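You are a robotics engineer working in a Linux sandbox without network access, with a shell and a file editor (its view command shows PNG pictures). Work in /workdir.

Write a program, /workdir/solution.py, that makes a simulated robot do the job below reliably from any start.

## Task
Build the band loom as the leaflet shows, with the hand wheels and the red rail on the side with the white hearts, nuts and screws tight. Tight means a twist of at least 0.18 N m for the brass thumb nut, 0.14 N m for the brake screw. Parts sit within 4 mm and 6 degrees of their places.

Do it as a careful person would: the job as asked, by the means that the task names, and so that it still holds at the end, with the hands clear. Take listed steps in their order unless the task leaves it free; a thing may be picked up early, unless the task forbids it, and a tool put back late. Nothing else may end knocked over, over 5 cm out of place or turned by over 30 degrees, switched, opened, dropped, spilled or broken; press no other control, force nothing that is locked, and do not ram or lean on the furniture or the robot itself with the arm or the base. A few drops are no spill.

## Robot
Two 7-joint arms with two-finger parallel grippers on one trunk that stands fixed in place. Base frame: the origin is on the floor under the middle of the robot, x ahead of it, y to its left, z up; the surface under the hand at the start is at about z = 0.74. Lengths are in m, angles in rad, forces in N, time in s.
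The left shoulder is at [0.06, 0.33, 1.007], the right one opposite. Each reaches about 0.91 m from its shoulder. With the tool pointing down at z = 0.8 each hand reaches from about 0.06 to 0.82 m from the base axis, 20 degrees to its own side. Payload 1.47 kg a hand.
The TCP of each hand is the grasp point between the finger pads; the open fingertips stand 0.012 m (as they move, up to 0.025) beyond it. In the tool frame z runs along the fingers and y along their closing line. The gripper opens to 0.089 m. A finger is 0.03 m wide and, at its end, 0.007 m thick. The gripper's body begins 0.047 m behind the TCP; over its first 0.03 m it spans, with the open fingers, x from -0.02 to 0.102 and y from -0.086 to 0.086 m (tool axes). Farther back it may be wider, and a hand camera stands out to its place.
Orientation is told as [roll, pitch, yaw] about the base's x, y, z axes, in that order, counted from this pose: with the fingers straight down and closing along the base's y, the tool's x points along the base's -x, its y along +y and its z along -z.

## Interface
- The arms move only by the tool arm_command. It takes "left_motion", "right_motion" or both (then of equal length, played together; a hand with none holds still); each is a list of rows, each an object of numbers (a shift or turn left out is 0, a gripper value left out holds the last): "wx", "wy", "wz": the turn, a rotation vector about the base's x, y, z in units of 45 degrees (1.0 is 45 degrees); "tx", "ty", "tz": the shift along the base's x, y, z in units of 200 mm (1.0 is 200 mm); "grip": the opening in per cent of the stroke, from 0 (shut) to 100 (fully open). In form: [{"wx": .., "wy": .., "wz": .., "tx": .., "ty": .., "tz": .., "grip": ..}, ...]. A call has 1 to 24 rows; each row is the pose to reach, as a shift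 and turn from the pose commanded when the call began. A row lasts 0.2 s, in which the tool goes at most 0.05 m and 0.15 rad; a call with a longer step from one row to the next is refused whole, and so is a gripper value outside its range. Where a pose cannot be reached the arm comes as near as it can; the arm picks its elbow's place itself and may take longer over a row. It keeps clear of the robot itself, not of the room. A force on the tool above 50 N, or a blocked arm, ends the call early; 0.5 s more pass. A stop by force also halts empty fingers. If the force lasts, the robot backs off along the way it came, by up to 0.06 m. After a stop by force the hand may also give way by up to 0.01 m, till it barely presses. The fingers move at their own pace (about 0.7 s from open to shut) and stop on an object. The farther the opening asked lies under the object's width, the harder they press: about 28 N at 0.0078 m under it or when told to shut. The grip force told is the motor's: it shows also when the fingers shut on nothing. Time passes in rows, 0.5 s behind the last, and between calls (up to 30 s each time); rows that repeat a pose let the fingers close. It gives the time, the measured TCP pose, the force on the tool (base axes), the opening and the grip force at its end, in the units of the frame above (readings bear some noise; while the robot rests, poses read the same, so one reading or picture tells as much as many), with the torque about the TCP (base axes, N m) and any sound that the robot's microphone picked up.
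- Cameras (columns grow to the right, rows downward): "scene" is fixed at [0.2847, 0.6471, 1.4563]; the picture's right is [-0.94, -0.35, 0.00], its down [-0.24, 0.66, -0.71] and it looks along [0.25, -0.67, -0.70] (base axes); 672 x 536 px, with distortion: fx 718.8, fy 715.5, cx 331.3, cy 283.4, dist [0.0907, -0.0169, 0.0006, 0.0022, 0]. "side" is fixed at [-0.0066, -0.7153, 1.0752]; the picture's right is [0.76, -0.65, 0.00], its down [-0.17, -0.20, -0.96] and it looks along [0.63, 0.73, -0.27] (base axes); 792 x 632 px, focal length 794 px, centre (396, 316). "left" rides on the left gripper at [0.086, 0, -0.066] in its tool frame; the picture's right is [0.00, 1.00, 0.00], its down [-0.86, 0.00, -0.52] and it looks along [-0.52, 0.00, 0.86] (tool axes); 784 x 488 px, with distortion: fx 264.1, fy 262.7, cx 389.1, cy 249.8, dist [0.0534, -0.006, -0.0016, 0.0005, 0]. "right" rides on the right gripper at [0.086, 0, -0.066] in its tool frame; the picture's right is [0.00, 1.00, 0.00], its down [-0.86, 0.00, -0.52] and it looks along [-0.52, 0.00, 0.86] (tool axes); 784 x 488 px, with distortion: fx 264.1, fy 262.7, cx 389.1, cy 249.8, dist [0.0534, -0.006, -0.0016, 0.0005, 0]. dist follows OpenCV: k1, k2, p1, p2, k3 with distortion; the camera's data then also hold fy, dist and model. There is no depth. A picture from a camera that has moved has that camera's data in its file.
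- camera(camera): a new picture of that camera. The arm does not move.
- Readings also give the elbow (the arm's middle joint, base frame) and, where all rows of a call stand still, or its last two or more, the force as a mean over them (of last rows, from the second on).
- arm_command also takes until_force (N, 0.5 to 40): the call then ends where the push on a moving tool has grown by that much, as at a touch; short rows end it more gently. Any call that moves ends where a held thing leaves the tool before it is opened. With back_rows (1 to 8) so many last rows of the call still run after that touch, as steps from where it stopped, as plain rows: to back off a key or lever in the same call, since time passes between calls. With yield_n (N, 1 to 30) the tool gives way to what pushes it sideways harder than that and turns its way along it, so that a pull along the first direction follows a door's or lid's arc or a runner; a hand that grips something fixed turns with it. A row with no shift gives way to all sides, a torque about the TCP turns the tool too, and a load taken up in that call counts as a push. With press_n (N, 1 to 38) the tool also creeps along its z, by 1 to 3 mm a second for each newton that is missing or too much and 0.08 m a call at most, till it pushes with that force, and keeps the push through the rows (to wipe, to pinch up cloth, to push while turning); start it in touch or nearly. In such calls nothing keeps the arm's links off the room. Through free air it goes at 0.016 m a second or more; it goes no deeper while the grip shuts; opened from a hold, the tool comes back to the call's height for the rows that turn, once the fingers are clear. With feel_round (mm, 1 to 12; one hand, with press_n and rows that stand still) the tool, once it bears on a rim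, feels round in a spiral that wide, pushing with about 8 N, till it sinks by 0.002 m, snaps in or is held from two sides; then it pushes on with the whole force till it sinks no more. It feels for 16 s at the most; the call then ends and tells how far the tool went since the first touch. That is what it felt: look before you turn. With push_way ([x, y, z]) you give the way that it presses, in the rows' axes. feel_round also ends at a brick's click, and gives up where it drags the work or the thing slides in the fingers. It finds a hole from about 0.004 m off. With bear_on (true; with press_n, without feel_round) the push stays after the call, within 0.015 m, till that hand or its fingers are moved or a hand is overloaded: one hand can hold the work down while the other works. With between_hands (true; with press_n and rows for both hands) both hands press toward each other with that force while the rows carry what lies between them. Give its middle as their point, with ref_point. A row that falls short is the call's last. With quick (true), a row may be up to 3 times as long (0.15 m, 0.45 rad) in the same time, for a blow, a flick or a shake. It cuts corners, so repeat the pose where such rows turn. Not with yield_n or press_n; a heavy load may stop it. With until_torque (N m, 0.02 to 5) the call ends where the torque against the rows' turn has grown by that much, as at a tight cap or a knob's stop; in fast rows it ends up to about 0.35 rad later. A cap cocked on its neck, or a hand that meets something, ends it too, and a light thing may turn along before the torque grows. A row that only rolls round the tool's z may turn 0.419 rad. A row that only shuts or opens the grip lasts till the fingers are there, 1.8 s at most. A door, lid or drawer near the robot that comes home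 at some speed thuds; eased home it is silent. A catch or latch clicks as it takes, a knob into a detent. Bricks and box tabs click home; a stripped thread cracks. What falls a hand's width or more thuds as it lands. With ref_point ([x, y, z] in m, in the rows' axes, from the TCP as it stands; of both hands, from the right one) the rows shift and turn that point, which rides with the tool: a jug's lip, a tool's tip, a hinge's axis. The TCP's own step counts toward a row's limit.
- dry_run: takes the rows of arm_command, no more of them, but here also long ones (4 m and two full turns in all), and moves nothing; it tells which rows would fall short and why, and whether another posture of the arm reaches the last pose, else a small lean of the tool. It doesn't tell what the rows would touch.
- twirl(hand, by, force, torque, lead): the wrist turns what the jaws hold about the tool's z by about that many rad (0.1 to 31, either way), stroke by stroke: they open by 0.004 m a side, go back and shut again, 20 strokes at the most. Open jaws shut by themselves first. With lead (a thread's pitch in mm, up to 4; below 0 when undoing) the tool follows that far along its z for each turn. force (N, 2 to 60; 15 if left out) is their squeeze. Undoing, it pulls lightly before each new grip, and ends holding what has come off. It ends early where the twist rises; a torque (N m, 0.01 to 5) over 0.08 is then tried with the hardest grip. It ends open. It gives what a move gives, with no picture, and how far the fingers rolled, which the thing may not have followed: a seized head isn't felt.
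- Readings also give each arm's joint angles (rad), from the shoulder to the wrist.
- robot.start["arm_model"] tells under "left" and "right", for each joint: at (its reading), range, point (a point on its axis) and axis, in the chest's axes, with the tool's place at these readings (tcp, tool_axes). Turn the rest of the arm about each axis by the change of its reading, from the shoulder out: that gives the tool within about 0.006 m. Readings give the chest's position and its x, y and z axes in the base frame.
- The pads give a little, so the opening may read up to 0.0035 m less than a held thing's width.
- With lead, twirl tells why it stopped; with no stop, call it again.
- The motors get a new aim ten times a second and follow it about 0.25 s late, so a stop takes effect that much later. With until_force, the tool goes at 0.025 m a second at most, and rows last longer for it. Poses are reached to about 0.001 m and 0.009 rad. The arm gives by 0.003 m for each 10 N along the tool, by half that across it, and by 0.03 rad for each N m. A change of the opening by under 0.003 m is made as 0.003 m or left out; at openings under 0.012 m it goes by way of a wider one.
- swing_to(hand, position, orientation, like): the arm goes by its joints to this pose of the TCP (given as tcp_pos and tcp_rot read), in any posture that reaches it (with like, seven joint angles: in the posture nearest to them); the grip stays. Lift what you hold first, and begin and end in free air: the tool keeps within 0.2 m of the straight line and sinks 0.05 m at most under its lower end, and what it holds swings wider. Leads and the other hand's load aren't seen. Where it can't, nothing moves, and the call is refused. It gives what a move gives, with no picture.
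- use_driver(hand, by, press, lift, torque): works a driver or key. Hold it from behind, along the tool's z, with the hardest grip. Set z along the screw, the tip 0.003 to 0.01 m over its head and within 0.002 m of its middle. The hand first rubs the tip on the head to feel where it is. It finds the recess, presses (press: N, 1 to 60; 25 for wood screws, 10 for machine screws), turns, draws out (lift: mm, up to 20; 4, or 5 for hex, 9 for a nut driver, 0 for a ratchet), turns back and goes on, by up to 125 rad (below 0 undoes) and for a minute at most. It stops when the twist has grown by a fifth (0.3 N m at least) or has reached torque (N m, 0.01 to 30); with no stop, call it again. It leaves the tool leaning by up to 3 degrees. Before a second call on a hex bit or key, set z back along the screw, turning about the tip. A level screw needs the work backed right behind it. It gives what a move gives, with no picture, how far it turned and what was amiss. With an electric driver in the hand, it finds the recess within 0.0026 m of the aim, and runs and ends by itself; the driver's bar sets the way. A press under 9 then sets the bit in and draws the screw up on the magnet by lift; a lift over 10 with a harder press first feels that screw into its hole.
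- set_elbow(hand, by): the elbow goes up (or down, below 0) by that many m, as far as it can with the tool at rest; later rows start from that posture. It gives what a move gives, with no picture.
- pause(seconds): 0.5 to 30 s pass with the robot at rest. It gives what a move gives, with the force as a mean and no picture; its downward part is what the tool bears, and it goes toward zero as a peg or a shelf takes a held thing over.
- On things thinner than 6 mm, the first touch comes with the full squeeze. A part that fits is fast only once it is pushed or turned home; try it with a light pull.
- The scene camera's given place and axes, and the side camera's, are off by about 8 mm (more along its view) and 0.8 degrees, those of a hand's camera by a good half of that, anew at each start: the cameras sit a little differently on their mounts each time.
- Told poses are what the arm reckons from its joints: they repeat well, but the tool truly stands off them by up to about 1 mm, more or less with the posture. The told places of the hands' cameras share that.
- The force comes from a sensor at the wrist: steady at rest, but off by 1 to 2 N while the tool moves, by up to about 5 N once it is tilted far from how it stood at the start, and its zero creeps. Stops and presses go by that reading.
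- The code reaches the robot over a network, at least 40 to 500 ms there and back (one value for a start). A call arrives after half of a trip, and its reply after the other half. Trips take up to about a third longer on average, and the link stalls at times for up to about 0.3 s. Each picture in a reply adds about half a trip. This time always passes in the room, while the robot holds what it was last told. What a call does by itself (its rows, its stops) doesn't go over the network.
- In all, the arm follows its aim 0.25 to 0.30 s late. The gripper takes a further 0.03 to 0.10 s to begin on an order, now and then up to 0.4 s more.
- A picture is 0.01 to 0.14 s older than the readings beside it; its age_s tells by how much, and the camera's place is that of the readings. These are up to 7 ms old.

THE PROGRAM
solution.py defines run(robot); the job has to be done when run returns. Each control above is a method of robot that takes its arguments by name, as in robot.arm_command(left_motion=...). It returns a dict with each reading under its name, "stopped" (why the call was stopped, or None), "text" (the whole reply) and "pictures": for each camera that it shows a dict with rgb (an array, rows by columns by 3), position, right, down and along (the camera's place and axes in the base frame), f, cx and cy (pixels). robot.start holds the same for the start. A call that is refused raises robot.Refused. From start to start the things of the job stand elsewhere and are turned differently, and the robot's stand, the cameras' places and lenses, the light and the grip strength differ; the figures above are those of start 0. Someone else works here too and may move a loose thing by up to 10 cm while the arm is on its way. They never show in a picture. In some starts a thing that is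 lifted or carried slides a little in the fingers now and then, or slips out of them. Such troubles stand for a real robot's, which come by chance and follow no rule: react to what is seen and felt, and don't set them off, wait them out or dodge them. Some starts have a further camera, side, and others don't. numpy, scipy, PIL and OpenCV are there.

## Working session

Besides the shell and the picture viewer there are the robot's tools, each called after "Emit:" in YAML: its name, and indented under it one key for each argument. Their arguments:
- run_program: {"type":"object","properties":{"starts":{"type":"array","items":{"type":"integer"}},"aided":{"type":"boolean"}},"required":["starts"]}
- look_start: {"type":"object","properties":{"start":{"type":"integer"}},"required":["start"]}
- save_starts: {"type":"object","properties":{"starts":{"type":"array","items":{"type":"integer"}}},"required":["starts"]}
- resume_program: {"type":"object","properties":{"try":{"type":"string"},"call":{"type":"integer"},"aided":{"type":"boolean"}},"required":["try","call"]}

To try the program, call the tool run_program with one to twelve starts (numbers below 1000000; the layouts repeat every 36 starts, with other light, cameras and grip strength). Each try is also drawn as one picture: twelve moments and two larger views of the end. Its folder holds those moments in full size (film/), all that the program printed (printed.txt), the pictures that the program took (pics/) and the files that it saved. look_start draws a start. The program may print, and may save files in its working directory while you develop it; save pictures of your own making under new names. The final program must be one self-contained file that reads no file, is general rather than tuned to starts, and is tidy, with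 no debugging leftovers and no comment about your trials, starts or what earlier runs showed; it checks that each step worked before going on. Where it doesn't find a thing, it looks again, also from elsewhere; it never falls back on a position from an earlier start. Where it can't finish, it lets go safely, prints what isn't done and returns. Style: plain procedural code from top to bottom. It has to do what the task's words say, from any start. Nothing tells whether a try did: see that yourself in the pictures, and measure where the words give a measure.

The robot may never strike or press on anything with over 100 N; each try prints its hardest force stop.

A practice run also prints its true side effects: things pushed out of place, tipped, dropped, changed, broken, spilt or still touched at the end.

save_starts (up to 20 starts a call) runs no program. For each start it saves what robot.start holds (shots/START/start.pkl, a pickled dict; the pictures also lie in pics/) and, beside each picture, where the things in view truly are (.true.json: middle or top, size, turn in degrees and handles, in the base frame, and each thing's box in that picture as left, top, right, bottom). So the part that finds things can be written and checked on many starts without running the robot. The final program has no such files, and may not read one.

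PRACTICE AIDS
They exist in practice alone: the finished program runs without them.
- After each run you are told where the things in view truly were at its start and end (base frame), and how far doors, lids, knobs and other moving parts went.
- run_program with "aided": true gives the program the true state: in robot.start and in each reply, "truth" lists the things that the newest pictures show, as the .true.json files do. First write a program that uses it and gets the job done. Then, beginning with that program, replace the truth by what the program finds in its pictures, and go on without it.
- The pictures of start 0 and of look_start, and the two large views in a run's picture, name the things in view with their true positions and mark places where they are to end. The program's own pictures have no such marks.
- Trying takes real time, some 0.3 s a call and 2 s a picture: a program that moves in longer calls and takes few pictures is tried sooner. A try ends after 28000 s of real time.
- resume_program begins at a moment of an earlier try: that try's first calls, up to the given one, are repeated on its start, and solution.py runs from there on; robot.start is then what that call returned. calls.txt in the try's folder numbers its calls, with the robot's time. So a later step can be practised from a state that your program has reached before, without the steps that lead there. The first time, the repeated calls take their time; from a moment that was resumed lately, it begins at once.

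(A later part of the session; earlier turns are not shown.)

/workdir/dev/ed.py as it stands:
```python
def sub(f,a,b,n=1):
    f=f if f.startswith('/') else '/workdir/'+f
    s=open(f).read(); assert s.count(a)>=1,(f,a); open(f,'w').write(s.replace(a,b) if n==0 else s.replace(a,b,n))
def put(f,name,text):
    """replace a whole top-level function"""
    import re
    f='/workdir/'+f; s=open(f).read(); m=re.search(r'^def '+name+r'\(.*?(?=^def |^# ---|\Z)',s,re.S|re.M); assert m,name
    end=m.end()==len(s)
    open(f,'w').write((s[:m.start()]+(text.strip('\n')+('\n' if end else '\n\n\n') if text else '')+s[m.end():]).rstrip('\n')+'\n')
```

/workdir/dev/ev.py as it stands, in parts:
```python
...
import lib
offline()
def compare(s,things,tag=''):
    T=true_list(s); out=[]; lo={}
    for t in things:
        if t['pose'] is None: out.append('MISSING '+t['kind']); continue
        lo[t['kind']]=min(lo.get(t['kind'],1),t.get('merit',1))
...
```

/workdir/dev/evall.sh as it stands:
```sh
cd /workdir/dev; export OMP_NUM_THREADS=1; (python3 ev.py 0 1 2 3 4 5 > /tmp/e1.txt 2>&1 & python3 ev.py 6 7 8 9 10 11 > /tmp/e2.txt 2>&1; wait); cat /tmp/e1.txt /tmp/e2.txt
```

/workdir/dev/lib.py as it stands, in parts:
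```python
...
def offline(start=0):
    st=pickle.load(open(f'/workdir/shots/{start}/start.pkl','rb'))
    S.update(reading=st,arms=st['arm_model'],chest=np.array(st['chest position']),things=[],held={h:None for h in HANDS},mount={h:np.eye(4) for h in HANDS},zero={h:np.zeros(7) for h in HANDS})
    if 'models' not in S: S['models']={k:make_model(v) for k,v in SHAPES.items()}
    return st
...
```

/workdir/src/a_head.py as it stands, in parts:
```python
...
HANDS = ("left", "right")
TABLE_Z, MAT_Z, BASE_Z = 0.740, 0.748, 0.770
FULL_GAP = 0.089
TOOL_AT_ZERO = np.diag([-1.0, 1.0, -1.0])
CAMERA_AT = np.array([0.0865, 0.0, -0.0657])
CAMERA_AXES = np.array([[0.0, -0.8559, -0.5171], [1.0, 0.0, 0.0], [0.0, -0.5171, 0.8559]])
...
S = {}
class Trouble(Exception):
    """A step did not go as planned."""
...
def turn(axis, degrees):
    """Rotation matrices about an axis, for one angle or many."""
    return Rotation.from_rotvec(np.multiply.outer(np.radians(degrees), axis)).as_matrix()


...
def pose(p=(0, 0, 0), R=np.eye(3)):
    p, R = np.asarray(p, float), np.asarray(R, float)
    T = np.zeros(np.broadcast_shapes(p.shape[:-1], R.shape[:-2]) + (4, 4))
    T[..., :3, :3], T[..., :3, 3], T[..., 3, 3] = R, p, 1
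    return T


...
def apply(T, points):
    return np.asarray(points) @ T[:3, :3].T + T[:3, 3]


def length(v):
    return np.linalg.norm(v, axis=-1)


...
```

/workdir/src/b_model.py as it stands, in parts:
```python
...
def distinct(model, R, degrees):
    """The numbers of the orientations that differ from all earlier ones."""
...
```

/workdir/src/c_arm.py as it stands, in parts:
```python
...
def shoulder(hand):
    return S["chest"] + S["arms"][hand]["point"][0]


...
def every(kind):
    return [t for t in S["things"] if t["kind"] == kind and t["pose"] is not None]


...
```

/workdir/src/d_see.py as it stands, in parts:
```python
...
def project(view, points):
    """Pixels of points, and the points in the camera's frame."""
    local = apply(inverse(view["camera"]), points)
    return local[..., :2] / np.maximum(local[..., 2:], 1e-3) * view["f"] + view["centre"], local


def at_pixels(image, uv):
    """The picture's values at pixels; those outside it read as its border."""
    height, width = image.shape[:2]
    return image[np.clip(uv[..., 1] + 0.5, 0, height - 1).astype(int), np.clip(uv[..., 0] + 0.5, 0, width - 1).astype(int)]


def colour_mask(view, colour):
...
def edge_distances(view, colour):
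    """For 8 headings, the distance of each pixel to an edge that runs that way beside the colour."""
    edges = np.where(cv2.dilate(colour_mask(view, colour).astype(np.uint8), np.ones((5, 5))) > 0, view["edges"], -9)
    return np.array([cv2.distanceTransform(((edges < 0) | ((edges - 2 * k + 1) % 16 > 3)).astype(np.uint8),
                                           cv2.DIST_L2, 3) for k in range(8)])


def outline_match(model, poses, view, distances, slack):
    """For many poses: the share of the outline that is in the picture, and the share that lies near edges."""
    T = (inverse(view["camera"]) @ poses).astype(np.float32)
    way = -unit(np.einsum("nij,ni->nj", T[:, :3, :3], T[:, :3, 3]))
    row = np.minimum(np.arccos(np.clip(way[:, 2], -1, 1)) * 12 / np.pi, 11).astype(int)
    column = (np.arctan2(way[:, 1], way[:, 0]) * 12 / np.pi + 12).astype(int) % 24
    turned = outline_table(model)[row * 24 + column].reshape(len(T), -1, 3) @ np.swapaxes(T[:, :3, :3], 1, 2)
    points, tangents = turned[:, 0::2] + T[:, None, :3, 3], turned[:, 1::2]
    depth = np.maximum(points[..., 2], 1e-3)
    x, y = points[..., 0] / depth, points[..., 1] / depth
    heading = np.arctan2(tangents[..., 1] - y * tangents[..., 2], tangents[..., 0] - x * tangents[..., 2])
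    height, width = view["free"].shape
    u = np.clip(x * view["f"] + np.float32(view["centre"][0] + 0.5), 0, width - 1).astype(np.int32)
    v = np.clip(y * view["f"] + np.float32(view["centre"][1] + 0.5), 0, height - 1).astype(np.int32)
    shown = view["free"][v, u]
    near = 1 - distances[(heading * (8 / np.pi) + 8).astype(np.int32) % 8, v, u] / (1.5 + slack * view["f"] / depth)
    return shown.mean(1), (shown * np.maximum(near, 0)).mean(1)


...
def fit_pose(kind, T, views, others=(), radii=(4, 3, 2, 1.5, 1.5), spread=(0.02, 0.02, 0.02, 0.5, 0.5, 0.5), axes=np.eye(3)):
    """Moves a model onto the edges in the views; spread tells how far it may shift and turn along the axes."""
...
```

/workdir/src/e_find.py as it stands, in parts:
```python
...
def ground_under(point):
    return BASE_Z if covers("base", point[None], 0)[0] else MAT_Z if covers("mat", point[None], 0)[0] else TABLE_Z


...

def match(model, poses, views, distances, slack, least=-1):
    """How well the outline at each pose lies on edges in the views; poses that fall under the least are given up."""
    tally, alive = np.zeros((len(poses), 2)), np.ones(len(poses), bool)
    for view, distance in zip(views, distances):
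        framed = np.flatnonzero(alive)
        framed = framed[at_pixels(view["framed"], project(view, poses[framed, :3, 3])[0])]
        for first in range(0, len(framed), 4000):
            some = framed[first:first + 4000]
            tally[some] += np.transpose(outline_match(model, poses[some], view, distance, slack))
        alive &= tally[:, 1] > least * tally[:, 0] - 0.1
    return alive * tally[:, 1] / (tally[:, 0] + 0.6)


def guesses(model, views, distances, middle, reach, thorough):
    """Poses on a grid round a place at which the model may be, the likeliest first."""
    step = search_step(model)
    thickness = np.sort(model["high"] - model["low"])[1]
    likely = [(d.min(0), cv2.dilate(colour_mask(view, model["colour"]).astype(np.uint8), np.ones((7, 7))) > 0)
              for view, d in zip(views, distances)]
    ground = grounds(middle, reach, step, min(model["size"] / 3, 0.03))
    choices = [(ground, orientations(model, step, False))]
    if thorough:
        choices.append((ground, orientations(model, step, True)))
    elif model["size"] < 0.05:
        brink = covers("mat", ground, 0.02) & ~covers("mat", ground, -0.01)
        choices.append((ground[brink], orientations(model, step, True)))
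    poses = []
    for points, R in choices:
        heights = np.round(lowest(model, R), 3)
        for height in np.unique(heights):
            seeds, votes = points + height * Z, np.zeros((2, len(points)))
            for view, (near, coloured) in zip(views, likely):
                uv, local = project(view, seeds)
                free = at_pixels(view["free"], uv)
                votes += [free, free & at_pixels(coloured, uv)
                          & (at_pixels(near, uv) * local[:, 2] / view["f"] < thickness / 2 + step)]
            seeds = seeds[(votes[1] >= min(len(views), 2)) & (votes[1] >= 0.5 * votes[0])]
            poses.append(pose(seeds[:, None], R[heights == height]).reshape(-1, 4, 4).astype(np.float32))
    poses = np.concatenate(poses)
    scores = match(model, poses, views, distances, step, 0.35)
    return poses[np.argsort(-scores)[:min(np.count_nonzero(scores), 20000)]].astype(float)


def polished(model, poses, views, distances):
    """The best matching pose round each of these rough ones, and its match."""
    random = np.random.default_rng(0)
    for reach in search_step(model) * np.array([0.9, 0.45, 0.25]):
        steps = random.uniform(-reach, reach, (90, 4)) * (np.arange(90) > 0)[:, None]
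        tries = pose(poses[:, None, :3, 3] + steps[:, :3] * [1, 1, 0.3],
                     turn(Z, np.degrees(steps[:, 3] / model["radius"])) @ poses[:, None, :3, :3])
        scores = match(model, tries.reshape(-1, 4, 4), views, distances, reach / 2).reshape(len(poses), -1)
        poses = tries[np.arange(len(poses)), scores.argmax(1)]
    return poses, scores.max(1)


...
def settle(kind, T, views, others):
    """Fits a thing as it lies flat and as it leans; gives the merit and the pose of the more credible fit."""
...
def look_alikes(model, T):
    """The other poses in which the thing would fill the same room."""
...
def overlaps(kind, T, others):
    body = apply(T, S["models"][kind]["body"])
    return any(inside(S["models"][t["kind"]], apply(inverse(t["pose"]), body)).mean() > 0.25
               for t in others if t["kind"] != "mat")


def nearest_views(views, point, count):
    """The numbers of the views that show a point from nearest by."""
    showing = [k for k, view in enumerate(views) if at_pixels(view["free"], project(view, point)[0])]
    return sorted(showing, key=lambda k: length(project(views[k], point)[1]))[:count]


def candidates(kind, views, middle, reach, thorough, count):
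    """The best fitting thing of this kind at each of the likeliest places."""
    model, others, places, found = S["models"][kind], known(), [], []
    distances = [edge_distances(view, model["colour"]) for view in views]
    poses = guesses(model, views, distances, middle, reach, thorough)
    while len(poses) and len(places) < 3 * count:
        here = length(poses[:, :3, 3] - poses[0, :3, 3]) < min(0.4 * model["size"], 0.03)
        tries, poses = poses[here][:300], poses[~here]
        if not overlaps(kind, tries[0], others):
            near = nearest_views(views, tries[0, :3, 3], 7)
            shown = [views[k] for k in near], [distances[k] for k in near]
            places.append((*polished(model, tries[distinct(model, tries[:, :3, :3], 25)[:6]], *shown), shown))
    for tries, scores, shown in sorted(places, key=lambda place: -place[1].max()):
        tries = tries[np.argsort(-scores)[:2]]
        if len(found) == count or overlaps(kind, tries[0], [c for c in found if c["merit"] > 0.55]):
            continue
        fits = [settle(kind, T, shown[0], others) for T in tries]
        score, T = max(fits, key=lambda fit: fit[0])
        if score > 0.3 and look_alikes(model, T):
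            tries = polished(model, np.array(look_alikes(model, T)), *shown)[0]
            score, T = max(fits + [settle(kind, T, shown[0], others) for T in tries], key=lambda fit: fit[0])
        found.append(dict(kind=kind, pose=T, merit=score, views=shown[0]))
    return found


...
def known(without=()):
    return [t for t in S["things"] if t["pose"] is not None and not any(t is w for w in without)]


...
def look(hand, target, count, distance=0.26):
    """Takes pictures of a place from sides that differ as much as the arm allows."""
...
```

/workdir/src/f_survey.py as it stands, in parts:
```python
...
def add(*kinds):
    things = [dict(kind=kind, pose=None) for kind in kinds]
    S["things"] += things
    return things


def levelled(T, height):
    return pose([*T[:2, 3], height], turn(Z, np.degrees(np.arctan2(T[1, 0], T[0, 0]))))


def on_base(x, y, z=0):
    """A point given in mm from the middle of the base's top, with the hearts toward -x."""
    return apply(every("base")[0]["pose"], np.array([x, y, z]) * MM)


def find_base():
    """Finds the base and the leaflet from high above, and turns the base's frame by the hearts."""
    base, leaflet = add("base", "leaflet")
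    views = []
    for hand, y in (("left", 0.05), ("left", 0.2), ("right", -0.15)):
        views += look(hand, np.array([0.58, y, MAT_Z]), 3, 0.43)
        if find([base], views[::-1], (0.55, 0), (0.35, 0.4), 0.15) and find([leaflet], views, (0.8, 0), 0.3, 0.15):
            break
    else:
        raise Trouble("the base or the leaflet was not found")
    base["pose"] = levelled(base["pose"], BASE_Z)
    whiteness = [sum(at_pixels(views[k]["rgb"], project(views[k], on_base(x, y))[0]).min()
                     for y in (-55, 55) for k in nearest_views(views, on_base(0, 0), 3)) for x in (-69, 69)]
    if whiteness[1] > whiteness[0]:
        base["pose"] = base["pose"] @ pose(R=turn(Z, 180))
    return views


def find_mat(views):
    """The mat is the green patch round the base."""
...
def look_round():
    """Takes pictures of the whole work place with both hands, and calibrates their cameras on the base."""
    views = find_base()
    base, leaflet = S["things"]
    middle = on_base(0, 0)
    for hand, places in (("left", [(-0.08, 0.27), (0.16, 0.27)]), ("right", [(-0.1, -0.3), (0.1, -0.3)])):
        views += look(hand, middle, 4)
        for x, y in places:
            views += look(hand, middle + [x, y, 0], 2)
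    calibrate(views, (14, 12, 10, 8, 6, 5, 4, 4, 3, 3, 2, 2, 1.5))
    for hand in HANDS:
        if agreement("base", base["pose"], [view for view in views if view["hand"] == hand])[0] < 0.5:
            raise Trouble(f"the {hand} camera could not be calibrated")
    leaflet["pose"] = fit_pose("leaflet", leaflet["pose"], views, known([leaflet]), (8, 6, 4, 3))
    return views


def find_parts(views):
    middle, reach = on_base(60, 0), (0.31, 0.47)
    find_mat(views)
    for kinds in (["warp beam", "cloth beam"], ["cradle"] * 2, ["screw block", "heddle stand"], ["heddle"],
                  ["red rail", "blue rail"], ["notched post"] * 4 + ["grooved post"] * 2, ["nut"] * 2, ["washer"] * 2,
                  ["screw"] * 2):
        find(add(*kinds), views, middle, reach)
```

View /workdir/pics/a.png

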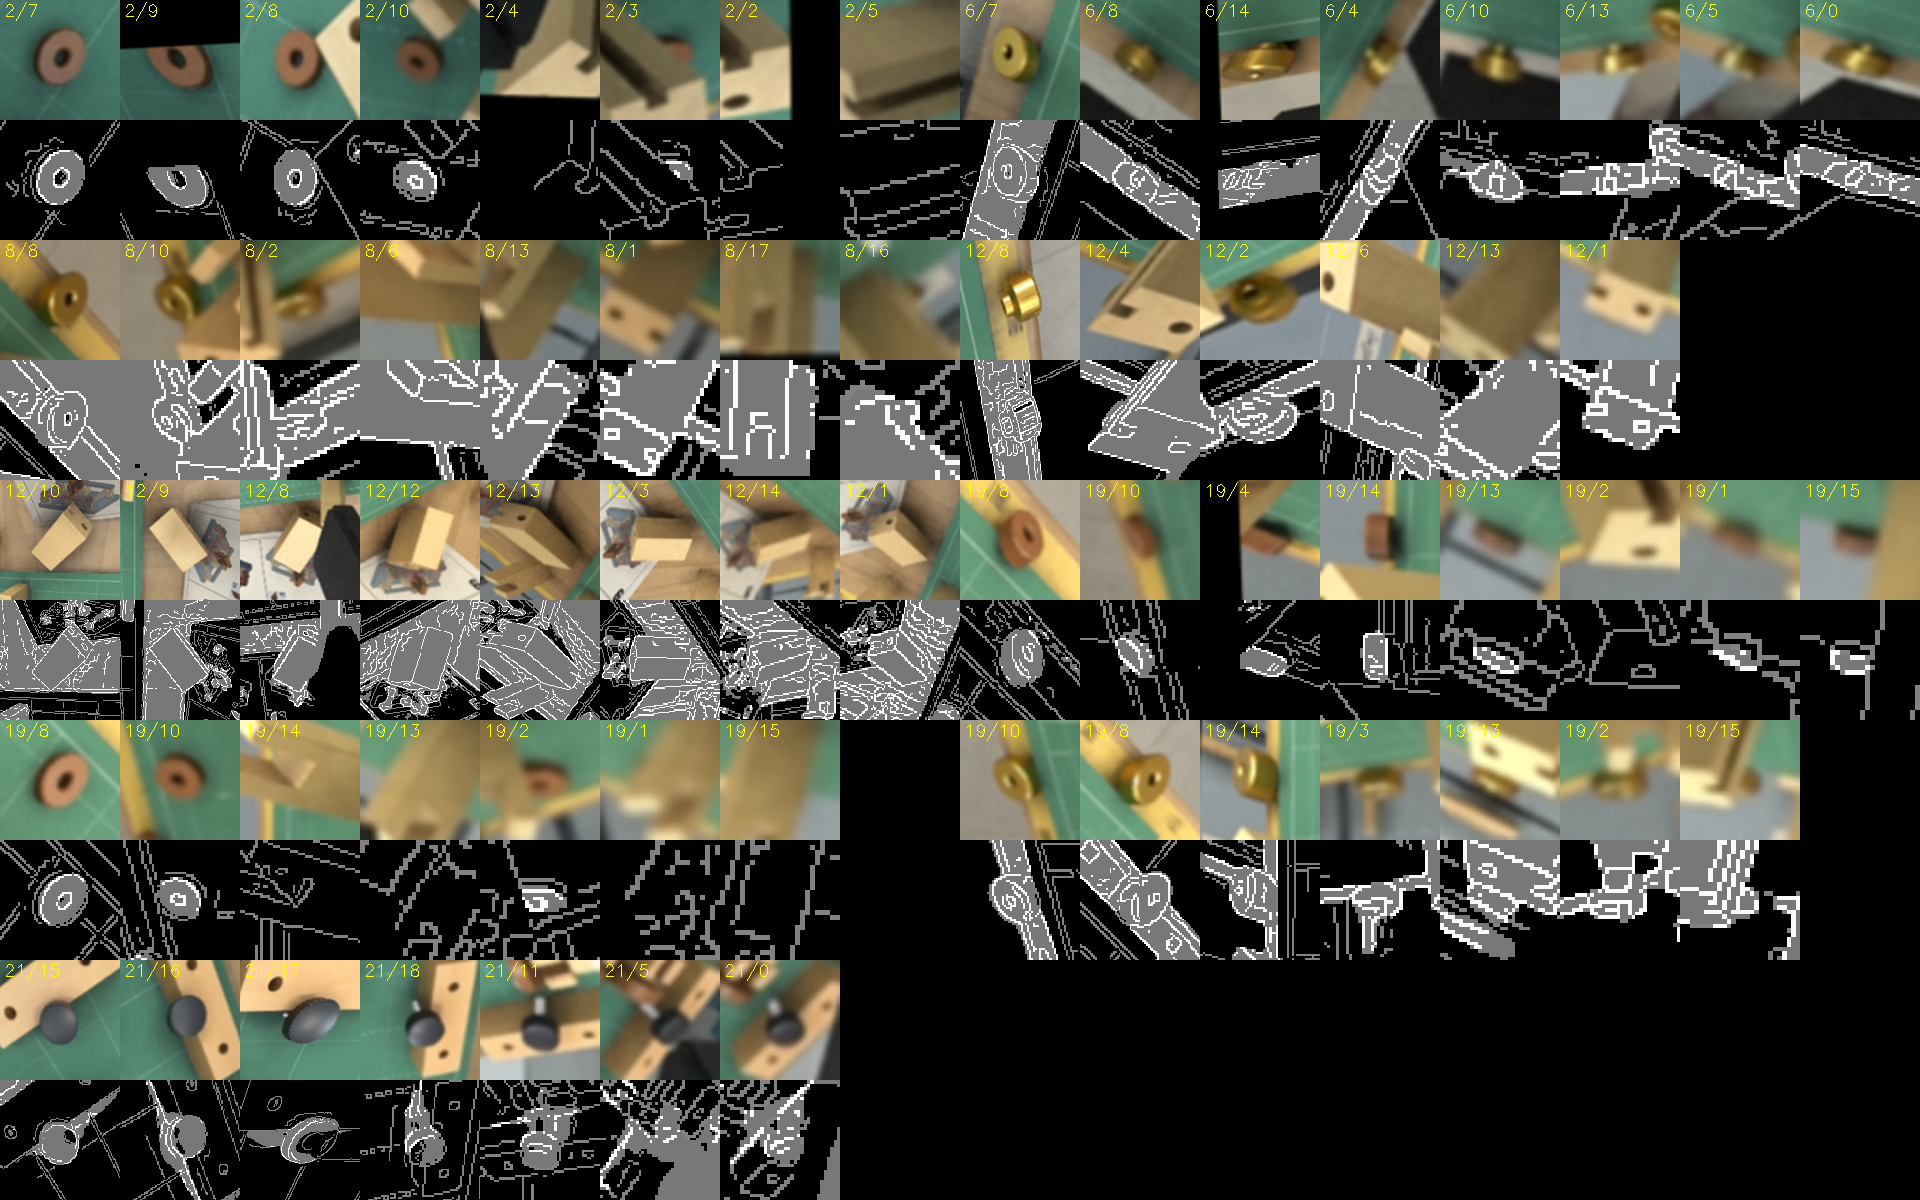

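```bash
cd /workdir && python3 - <<'EOF'
import sys; sys.path.insert(0,'/workdir/dev')
from ed import *
sub('src/e_find.py','''def match(model, poses, views, distances, slack, least=-1):''','''def prepared(view, colour, others):
    """A view with its distances to the edges of a colour, and the depth at which known things block it."""
    depth = np.where(view["free"], np.float32(9), np.float32(0))
    for thing in others:
        if thing["kind"] not in ("mat", "base", "leaflet"):
            for box in S["models"][thing["kind"]]["hulls"]:
                uv, local = project(view, apply(thing["pose"], list(itertools.product(*box.T))))
                if local[:, 2].min() > 0.02:
                    covered = cv2.fillConvexPoly(np.zeros(depth.shape, np.uint8), cv2.convexHull(uv.astype(np.int32)), 1)
                    np.minimum(depth, local[:, 2].max(), out=depth, where=covered > 0)
    return dict(view, distances=edge_distances(view, colour), depth=depth)


def in_sight(view, points):
    """Which points a prepared view shows from not too far, their pixels and their depths."""
    uv, local = project(view, points)
    return (at_pixels(view["depth"], uv) > local[..., 2]) & (local[..., 2] > 0.03), uv, local[..., 2]


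def match(model, poses, views, slack, least=-1):''')
put('src/e_find.py','match','''
def match(model, poses, views, slack, least=-1):
    """How well the outline at each pose lies on edges in the views; poses that fall under the least are given up."""
    tally, alive = np.zeros((len(poses), 2)), np.ones(len(poses), bool)
    for view in views:
        shown = np.flatnonzero(alive)
        shown = shown[in_sight(view, poses[shown, :3, 3])[0] | (model["size"] > 0.1)]
        for first in range(0, len(shown), 4000):
            some = shown[first:first + 4000]
            tally[some] += np.transpose(outline_match(model, poses[some], view, slack))
        alive &= tally[:, 1] > least * tally[:, 0] - 0.2
    return alive * tally[:, 1] / (tally[:, 0] + 0.6)
''')
sub('src/e_find.py','''    """Which points a prepared view shows from not too far, their pixels''','''    """Which points a prepared view shows, their pixels''')
sub('src/d_see.py','def outline_match(model, poses, view, distances, slack):','def outline_match(model, poses, view, slack):')
sub('src/d_see.py','''    near = 1 - distances[(heading * (8 / np.pi) + 8).astype(np.int32) % 8, v, u] / (1.5 + slack * view["f"] / depth)
''','''    away = view["distances"][(heading * (8 / np.pi) + 8).astype(np.int32) % 8, v, u]
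    near = 1 - away / (1.5 + slack * view["f"] / depth)
''')
sub('src/e_find.py','def guesses(model, views, distances, middle','def guesses(model, views, middle')
sub('src/e_find.py','''    likely = [(d.min(0), cv2.dilate(colour_mask(view, model["colour"]).astype(np.uint8), np.ones((7, 7))) > 0)
              for view, d in zip(views, distances)]
''','''    likely = [np.where(cv2.dilate(colour_mask(view, model["colour"]).astype(np.uint8), np.ones((7, 7))),
                       view["distances"].min(0), 999) for view in views]
''')
sub('src/e_find.py','''            for view, (near, coloured) in zip(views, likely):
                uv, local = project(view, seeds)
                free = at_pixels(view["free"], uv)
                votes += [free, free & at_pixels(coloured, uv)
                          & (at_pixels(near, uv) * local[:, 2] / view["f"] < thickness / 2 + step)]
''','''            for view, near in zip(views, likely):
                shown, uv, depth = in_sight(view, seeds)
                votes += [shown, shown & (at_pixels(near, uv) * depth / view["f"] < thickness / 2 + step)]
''')
sub('src/e_find.py','match(model, poses, views, distances, step, 0.35)','match(model, poses, views, step, 0.35)')
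sub('src/e_find.py','def polished(model, poses, views, distances):','def polished(model, poses, views):')
sub('src/e_find.py','views, distances, reach / 2)','views, reach / 2)')
put('src/e_find.py','nearest_views','''
def nearest_views(views, point, count):
    """The prepared views that show a point from nearest by."""
    showing = [view for view in views if in_sight(view, point)[0]]
    return sorted(showing, key=lambda view: length(project(view, point)[1]))[:count]
''')
sub('src/f_survey.py','''at_pixels(views[k]["rgb"], project(views[k], on_base(x, y))[0]).min()
                     for y in (-55, 55) for k in nearest_views(views, on_base(0, 0), 3))''','''at_pixels(view["rgb"], project(view, on_base(x, y))[0]).min()
                     for y in (-55, 55) for view in base["views"])''')
put('src/e_find.py','candidates','''
def candidates(kind, views, middle, reach, thorough, count):
    """The best fitting thing of this kind at each of the likeliest places."""
    model, others, places, found = S["models"][kind], known(), [], []
    views = [prepared(view, model["colour"], others) for view in views]
    poses = guesses(model, views, middle, reach, thorough)
    while len(poses) and len(places) < 3 * count:
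        here = length(poses[:, :3, 3] - poses[0, :3, 3]) < min(0.4 * model["size"], 0.03)
        tries, poses = poses[here][:300], poses[~here]
        near = nearest_views(views, tries[0, :3, 3], 6)
        if near and not overlaps(kind, tries[0], others):
            places.append((*polished(model, tries[distinct(model, tries[:, :3, :3], 25)[:6]], near), near))
    for tries, scores, near in sorted(places, key=lambda place: -place[1].max()):
        tries = tries[np.argsort(-scores)[:3]]
        if len(found) == count or overlaps(kind, tries[0], [c for c in found if c["merit"] > SURE]):
            continue
        fits = [settle(kind, T, near, others) for T in tries]
        score, T = max(fits, key=lambda fit: fit[0])
        if score > 0.3 and look_alikes(model, T):
            tries = polished(model, np.array(look_alikes(model, T)), near)[0]
            score, T = max(fits + [settle(kind, T, near, others) for T in tries], key=lambda fit: fit[0])
        found.append(dict(kind=kind, pose=T, merit=score, views=[dict(view, distances=None) for view in near[:4]]))
    return found
''')
put('src/e_find.py','find','''
def find(things, views, middle, reach, least=SURE, thorough=False):
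    """Gives the things that have no pose the best fitting ones near a place; tells the doubtful fits left over."""
    kinds = [thing["kind"] for thing in lost(things)]
    found = [c for kind in sorted(set(kinds)) for c in candidates(kind, views, middle, reach, thorough, len(kinds) + 2)]
    found.sort(key=lambda c: -c["merit"])
    for c in found:
        waiting = [thing for thing in lost(things) if thing["kind"] == c["kind"]]
        if waiting and c["merit"] > least and not overlaps(c["kind"], c["pose"], known()):
            waiting[0].update(c)
    return [c for c in found if c["merit"] > 0.25 and not overlaps(c["kind"], c["pose"], known())]


def lost(things):
    return [thing for thing in things if thing["pose"] is None]
''')
sub('src/a_head.py','FULL_GAP = 0.089\n','FULL_GAP = 0.089\nSURE, LIKELY = 0.55, 0.42\n')
sub('src/f_survey.py','''        if find([base], views[::-1], (0.55, 0), (0.35, 0.4), 0.15) and find([leaflet], views, (0.8, 0), 0.3, 0.15):
''','''        find([base], views[::-1], (0.55, 0), (0.35, 0.4), 0.15)
        find([leaflet], views, (0.8, 0), 0.3, 0.15)
        if not lost(S["things"]):
''')
sub('src/f_survey.py','''(("left", [(-0.08, 0.27), (0.16, 0.27)]), ("right", [(-0.1, -0.3), (0.1, -0.3)]))''','''(("left", [(-0.12, 0.33), (0.1, 0.36), (0.2, 0.15)]), ("right", [(-0.1, -0.33), (0.1, -0.3)]))''')
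put('src/f_survey.py','find_parts','''
def look_closer(point, count, distance):
    """Pictures of a place by the hand that is nearer to it, or else by the other."""
    for hand in sorted(HANDS, key=lambda hand: length(shoulder(hand) - point)):
        views = look(hand, point, count, distance)
        if views:
            return views
    return []


def seek(things, views, middle, reach):
    """Finds things in the views, looking closer where a fit is doubtful; tells whether all are found."""
    for thorough in (False, True):
        doubtful = find(things, views, middle, reach, thorough=thorough)
        for c in doubtful[:len(lost(things)) + 2]:
            same = [thing for thing in lost(things) if thing["kind"] == c["kind"]]
            if same and not overlaps(c["kind"], c["pose"], known()):
                close = look_closer(c["pose"][:3, 3], 3, 0.15 + S["models"][c["kind"]]["size"] / 2)
                views += close
                find(lost(things), close + c["views"][:1], c["pose"][:3, 3], 0.03, LIKELY, True)
        if not lost(things):
            return True
    return False


def seek_everywhere(things, views):
    """Searches the whole work place, with more pictures from elsewhere for as long as something is missing."""
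    for places in ([], [(x, y) for y in (380, 130, -130, -380) for x in (-140, 170)],
                   [(x, y) for y in (-420, -220, 0, 220, 420) for x in (-180, 40, 260)]):
        views += [view for x, y in places for view in look_closer(on_base(x, y, -22), 1, 0.24)]
        if seek(things, views[-24:], on_base(60, 0), (0.31, 0.47)):
            return
    raise Trouble(f"the {lost(things)[0]['kind']} was not found")


def find_holder(kind, thing, offset):
    """A holder is under the thing that it holds."""
    model = S["models"][kind]
    along = thing["pose"][:3, 2 if S["models"][thing["kind"]]["round"] else 0]
    guess = pose(thing["pose"][:3, 3] + offset * along, turn(Z, np.degrees(np.arctan2(along[1], along[0]))))
    guess = levelled(guess, ground_under(guess[:3, 3]) - model["low"][2])
    guess = fit_pose(kind, guess, thing["views"], known(), (3, 2), (0.001, 0.001, 1e-5, 1e-5, 1e-5, 0.01))
    add(kind)[0]["pose"] = guess


def find_parts(views):
    find_mat(views)
    seek_everywhere(add("warp beam", "cloth beam", "heddle"), views)
    find_holder("heddle stand", every("heddle")[0], 0)
    for beam in every("warp beam") + every("cloth beam"):
        find_holder("cradle", beam, 0)
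    for kinds in (["screw block"], ["red rail", "blue rail"], ["notched post"] * 4 + ["grooved post"] * 2,
                  ["washer"] * 2, ["nut"] * 2, ["screw"] * 2):
        seek_everywhere(add(*kinds), views)
''')
sub('dev/ev.py',"offline()\n","offline()\nlib.look_closer=lambda p,c,d:print('   closer',(p*1000).round()) or []\ndef se(things,views): lib.seek(things,views,on_base(60,0),(.31,.47))\nlib.seek_everywhere=se\n")
EOF
bash dev/evall.sh
```

```text
   closer [ 560. -405.  795.]
   closer [ 408. -435.  746.]
   closer [318.  -5. 753.]
   closer [669. 403. 752.]
0 61s warp69 clot63 hedd43 hedd100 crad100 scre74 red 74 blue76 notc57 groo66 wash74 nut56 scre56 
     heddle d176.4 tilt 28/0 dy-2 m0.43 at [0.56, -0.405, 0.796] 
     heddle stand [-123. -417.  -13.] [386.9, -438.0, 757.0] yaw -92.1 tilt 0.0 
     nut d335.3 tilt 90/0 dy0 m0.67 at [0.348, 0.255, 0.755] 
     screw2 [333.2, -387.7, 755.7] yaw -105.8 tilt 66.0 m0.56
   closer [452. 180. 749.]
5 63s warp69 clot62 hedd58 hedd100 crad100 scre80 red 81 blue81 notc57 groo65 wash78 nut49 scre58 
     screw2 [486.6, -241.9, 760.3] yaw 108.2 tilt 90.0 m0.67
   closer [ 460. -307.  794.]
2 52s warp70 clot64 hedd59 hedd100 crad100 scre78 red 81 blue81 notc68 groo70 wash74 nut65 scre58 
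     screw2 [237.2, -200.7, 759.7] yaw -49.6 tilt 90.0 m0.63
   closer [ 570. -266.  768.]
   closer [ 459. -355.  758.]
   closer [ 540. -319.  760.]
   closer [ 472. -314.  760.]
3 59s warp63 clot46 hedd55 hedd100 crad100 scre65 red 73 blue75 notc56 groo62 wash65 nut57 scre46 
     screw block [-101. -385.  -15.] [459.0, -355.3, 755.1] yaw -0.2 tilt 1.5 
     screw2 [540.8, -317.9, 754.9] yaw -78.0 tilt 92.2 m0.46
   closer [253. 486. 750.]
   closer [253. 486. 750.]
   closer [ 419. -285.  760.]
6 77s warp68 clot63 hedd56 hedd100 crad100 scre80 red 81 blue72 notc58 groo67 wash70 nut63 scre50 
     MISSING nut 
     screw2 [589.9, -255.1, 760.1] yaw 16.3 tilt 90.0 m0.58 
     screw2 [445.7, -270.5, 761.8] yaw -89.9 tilt 90.0 m0.50
   closer [612. 416. 746.]
   closer [ 392. -403.  761.]
   closer [ 370. -399.  760.]
8 62s warp72 clot65 hedd60 hedd100 crad100 scre76 red 77 blue80 notc63 groo66 wash63 nut53 scre56 
     nut d30.5 tilt 66/13 dy0 m0.54 at [0.611, 0.416, 0.748] 
     nut d0.9 tilt 18/13 dy0 m0.53 at [0.611, 0.416, 0.748] 
     screw2 [392.8, -402.6, 761.5] yaw -7.9 tilt 90.0 m0.56
   closer [ 470. -337.  760.]
9 62s warp69 clot59 hedd59 hedd100 crad100 scre71 red 81 blue79 notc69 groo63 wash80 nut65 scre47 
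     screw2 [371.1, -332.1, 759.8] yaw 59.9 tilt 90.0 m0.62
   closer [ 561. -355.  794.]
   closer [715. -40. 744.]
   closer [ 718. -271.  744.]
   closer [ 574. -369.  782.]
   closer [712. 279. 769.]
   closer [459. 468. 752.]
12 108s warp66 clot59 hedd56 hedd100 crad100 scre79 red 77 blue76 notc59 groo54 wash83 nut42 scre57 
     grooved post d3.8 tilt 65/63 dy0 m0.54 at [0.713, 0.281, 0.772] 
     nut d5.3 tilt 86/90 dy0 m0.42 at [0.459, 0.469, 0.753] 
     screw2 [336.7, -248.0, 760.2] yaw 24.8 tilt 90.0 m0.63
16 64s warp65 clot59 hedd58 hedd100 crad100 scre77 red 74 blue64 notc64 groo73 wash76 nut57 scre59 
     heddle d3.0 tilt 0/0 dy0 m0.58 at [0.66, -0.455, 0.796] 
     screw2 [455.7, -433.9, 759.9] yaw 54.2 tilt 90.0 m0.63
   closer [ 653. -307.  753.]
   closer [550. 559. 749.]
   closer [ 650. -306.  753.]
19 57s warp71 clot61 hedd60 hedd100 crad100 scre78 red 76 blue75 notc60 groo74 wash59 nut43 scre57 
     nut d624.5 tilt 89/0 dy0 m0.43 at [0.371, 0.273, 0.755] 
     screw2 [581.2, -212.0, 760.1] yaw 88.7 tilt 90.0 m0.59
   closer [ 736. -174.  753.]
   closer [ 363. -338.  766.]
21 65s warp69 clot58 hedd56 hedd100 crad100 scre67 red 82 blue76 notc61 groo75 wash76 nut62 scre62 
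     screw2 [284.2, -240.5, 759.9] yaw -43.1 tilt 90.0 m0.62 
     screw d4.2 tilt 20/8 dy0 m0.62 at [0.363, -0.335, 0.767]
   closer [ 511. -305.  793.]
   closer [ 347. -215.  760.]
30 62s warp68 clot55 hedd48 hedd100 crad100 scre80 red 84 blue73 notc66 groo75 wash79 nut57 scre46 
     screw2 [295.7, -258.4, 760.0] yaw 87.8 tilt 90.0 m0.58 
     screw d11.9 tilt 161/90 dy0 m0.46 at [0.346, -0.214, 0.761]
```

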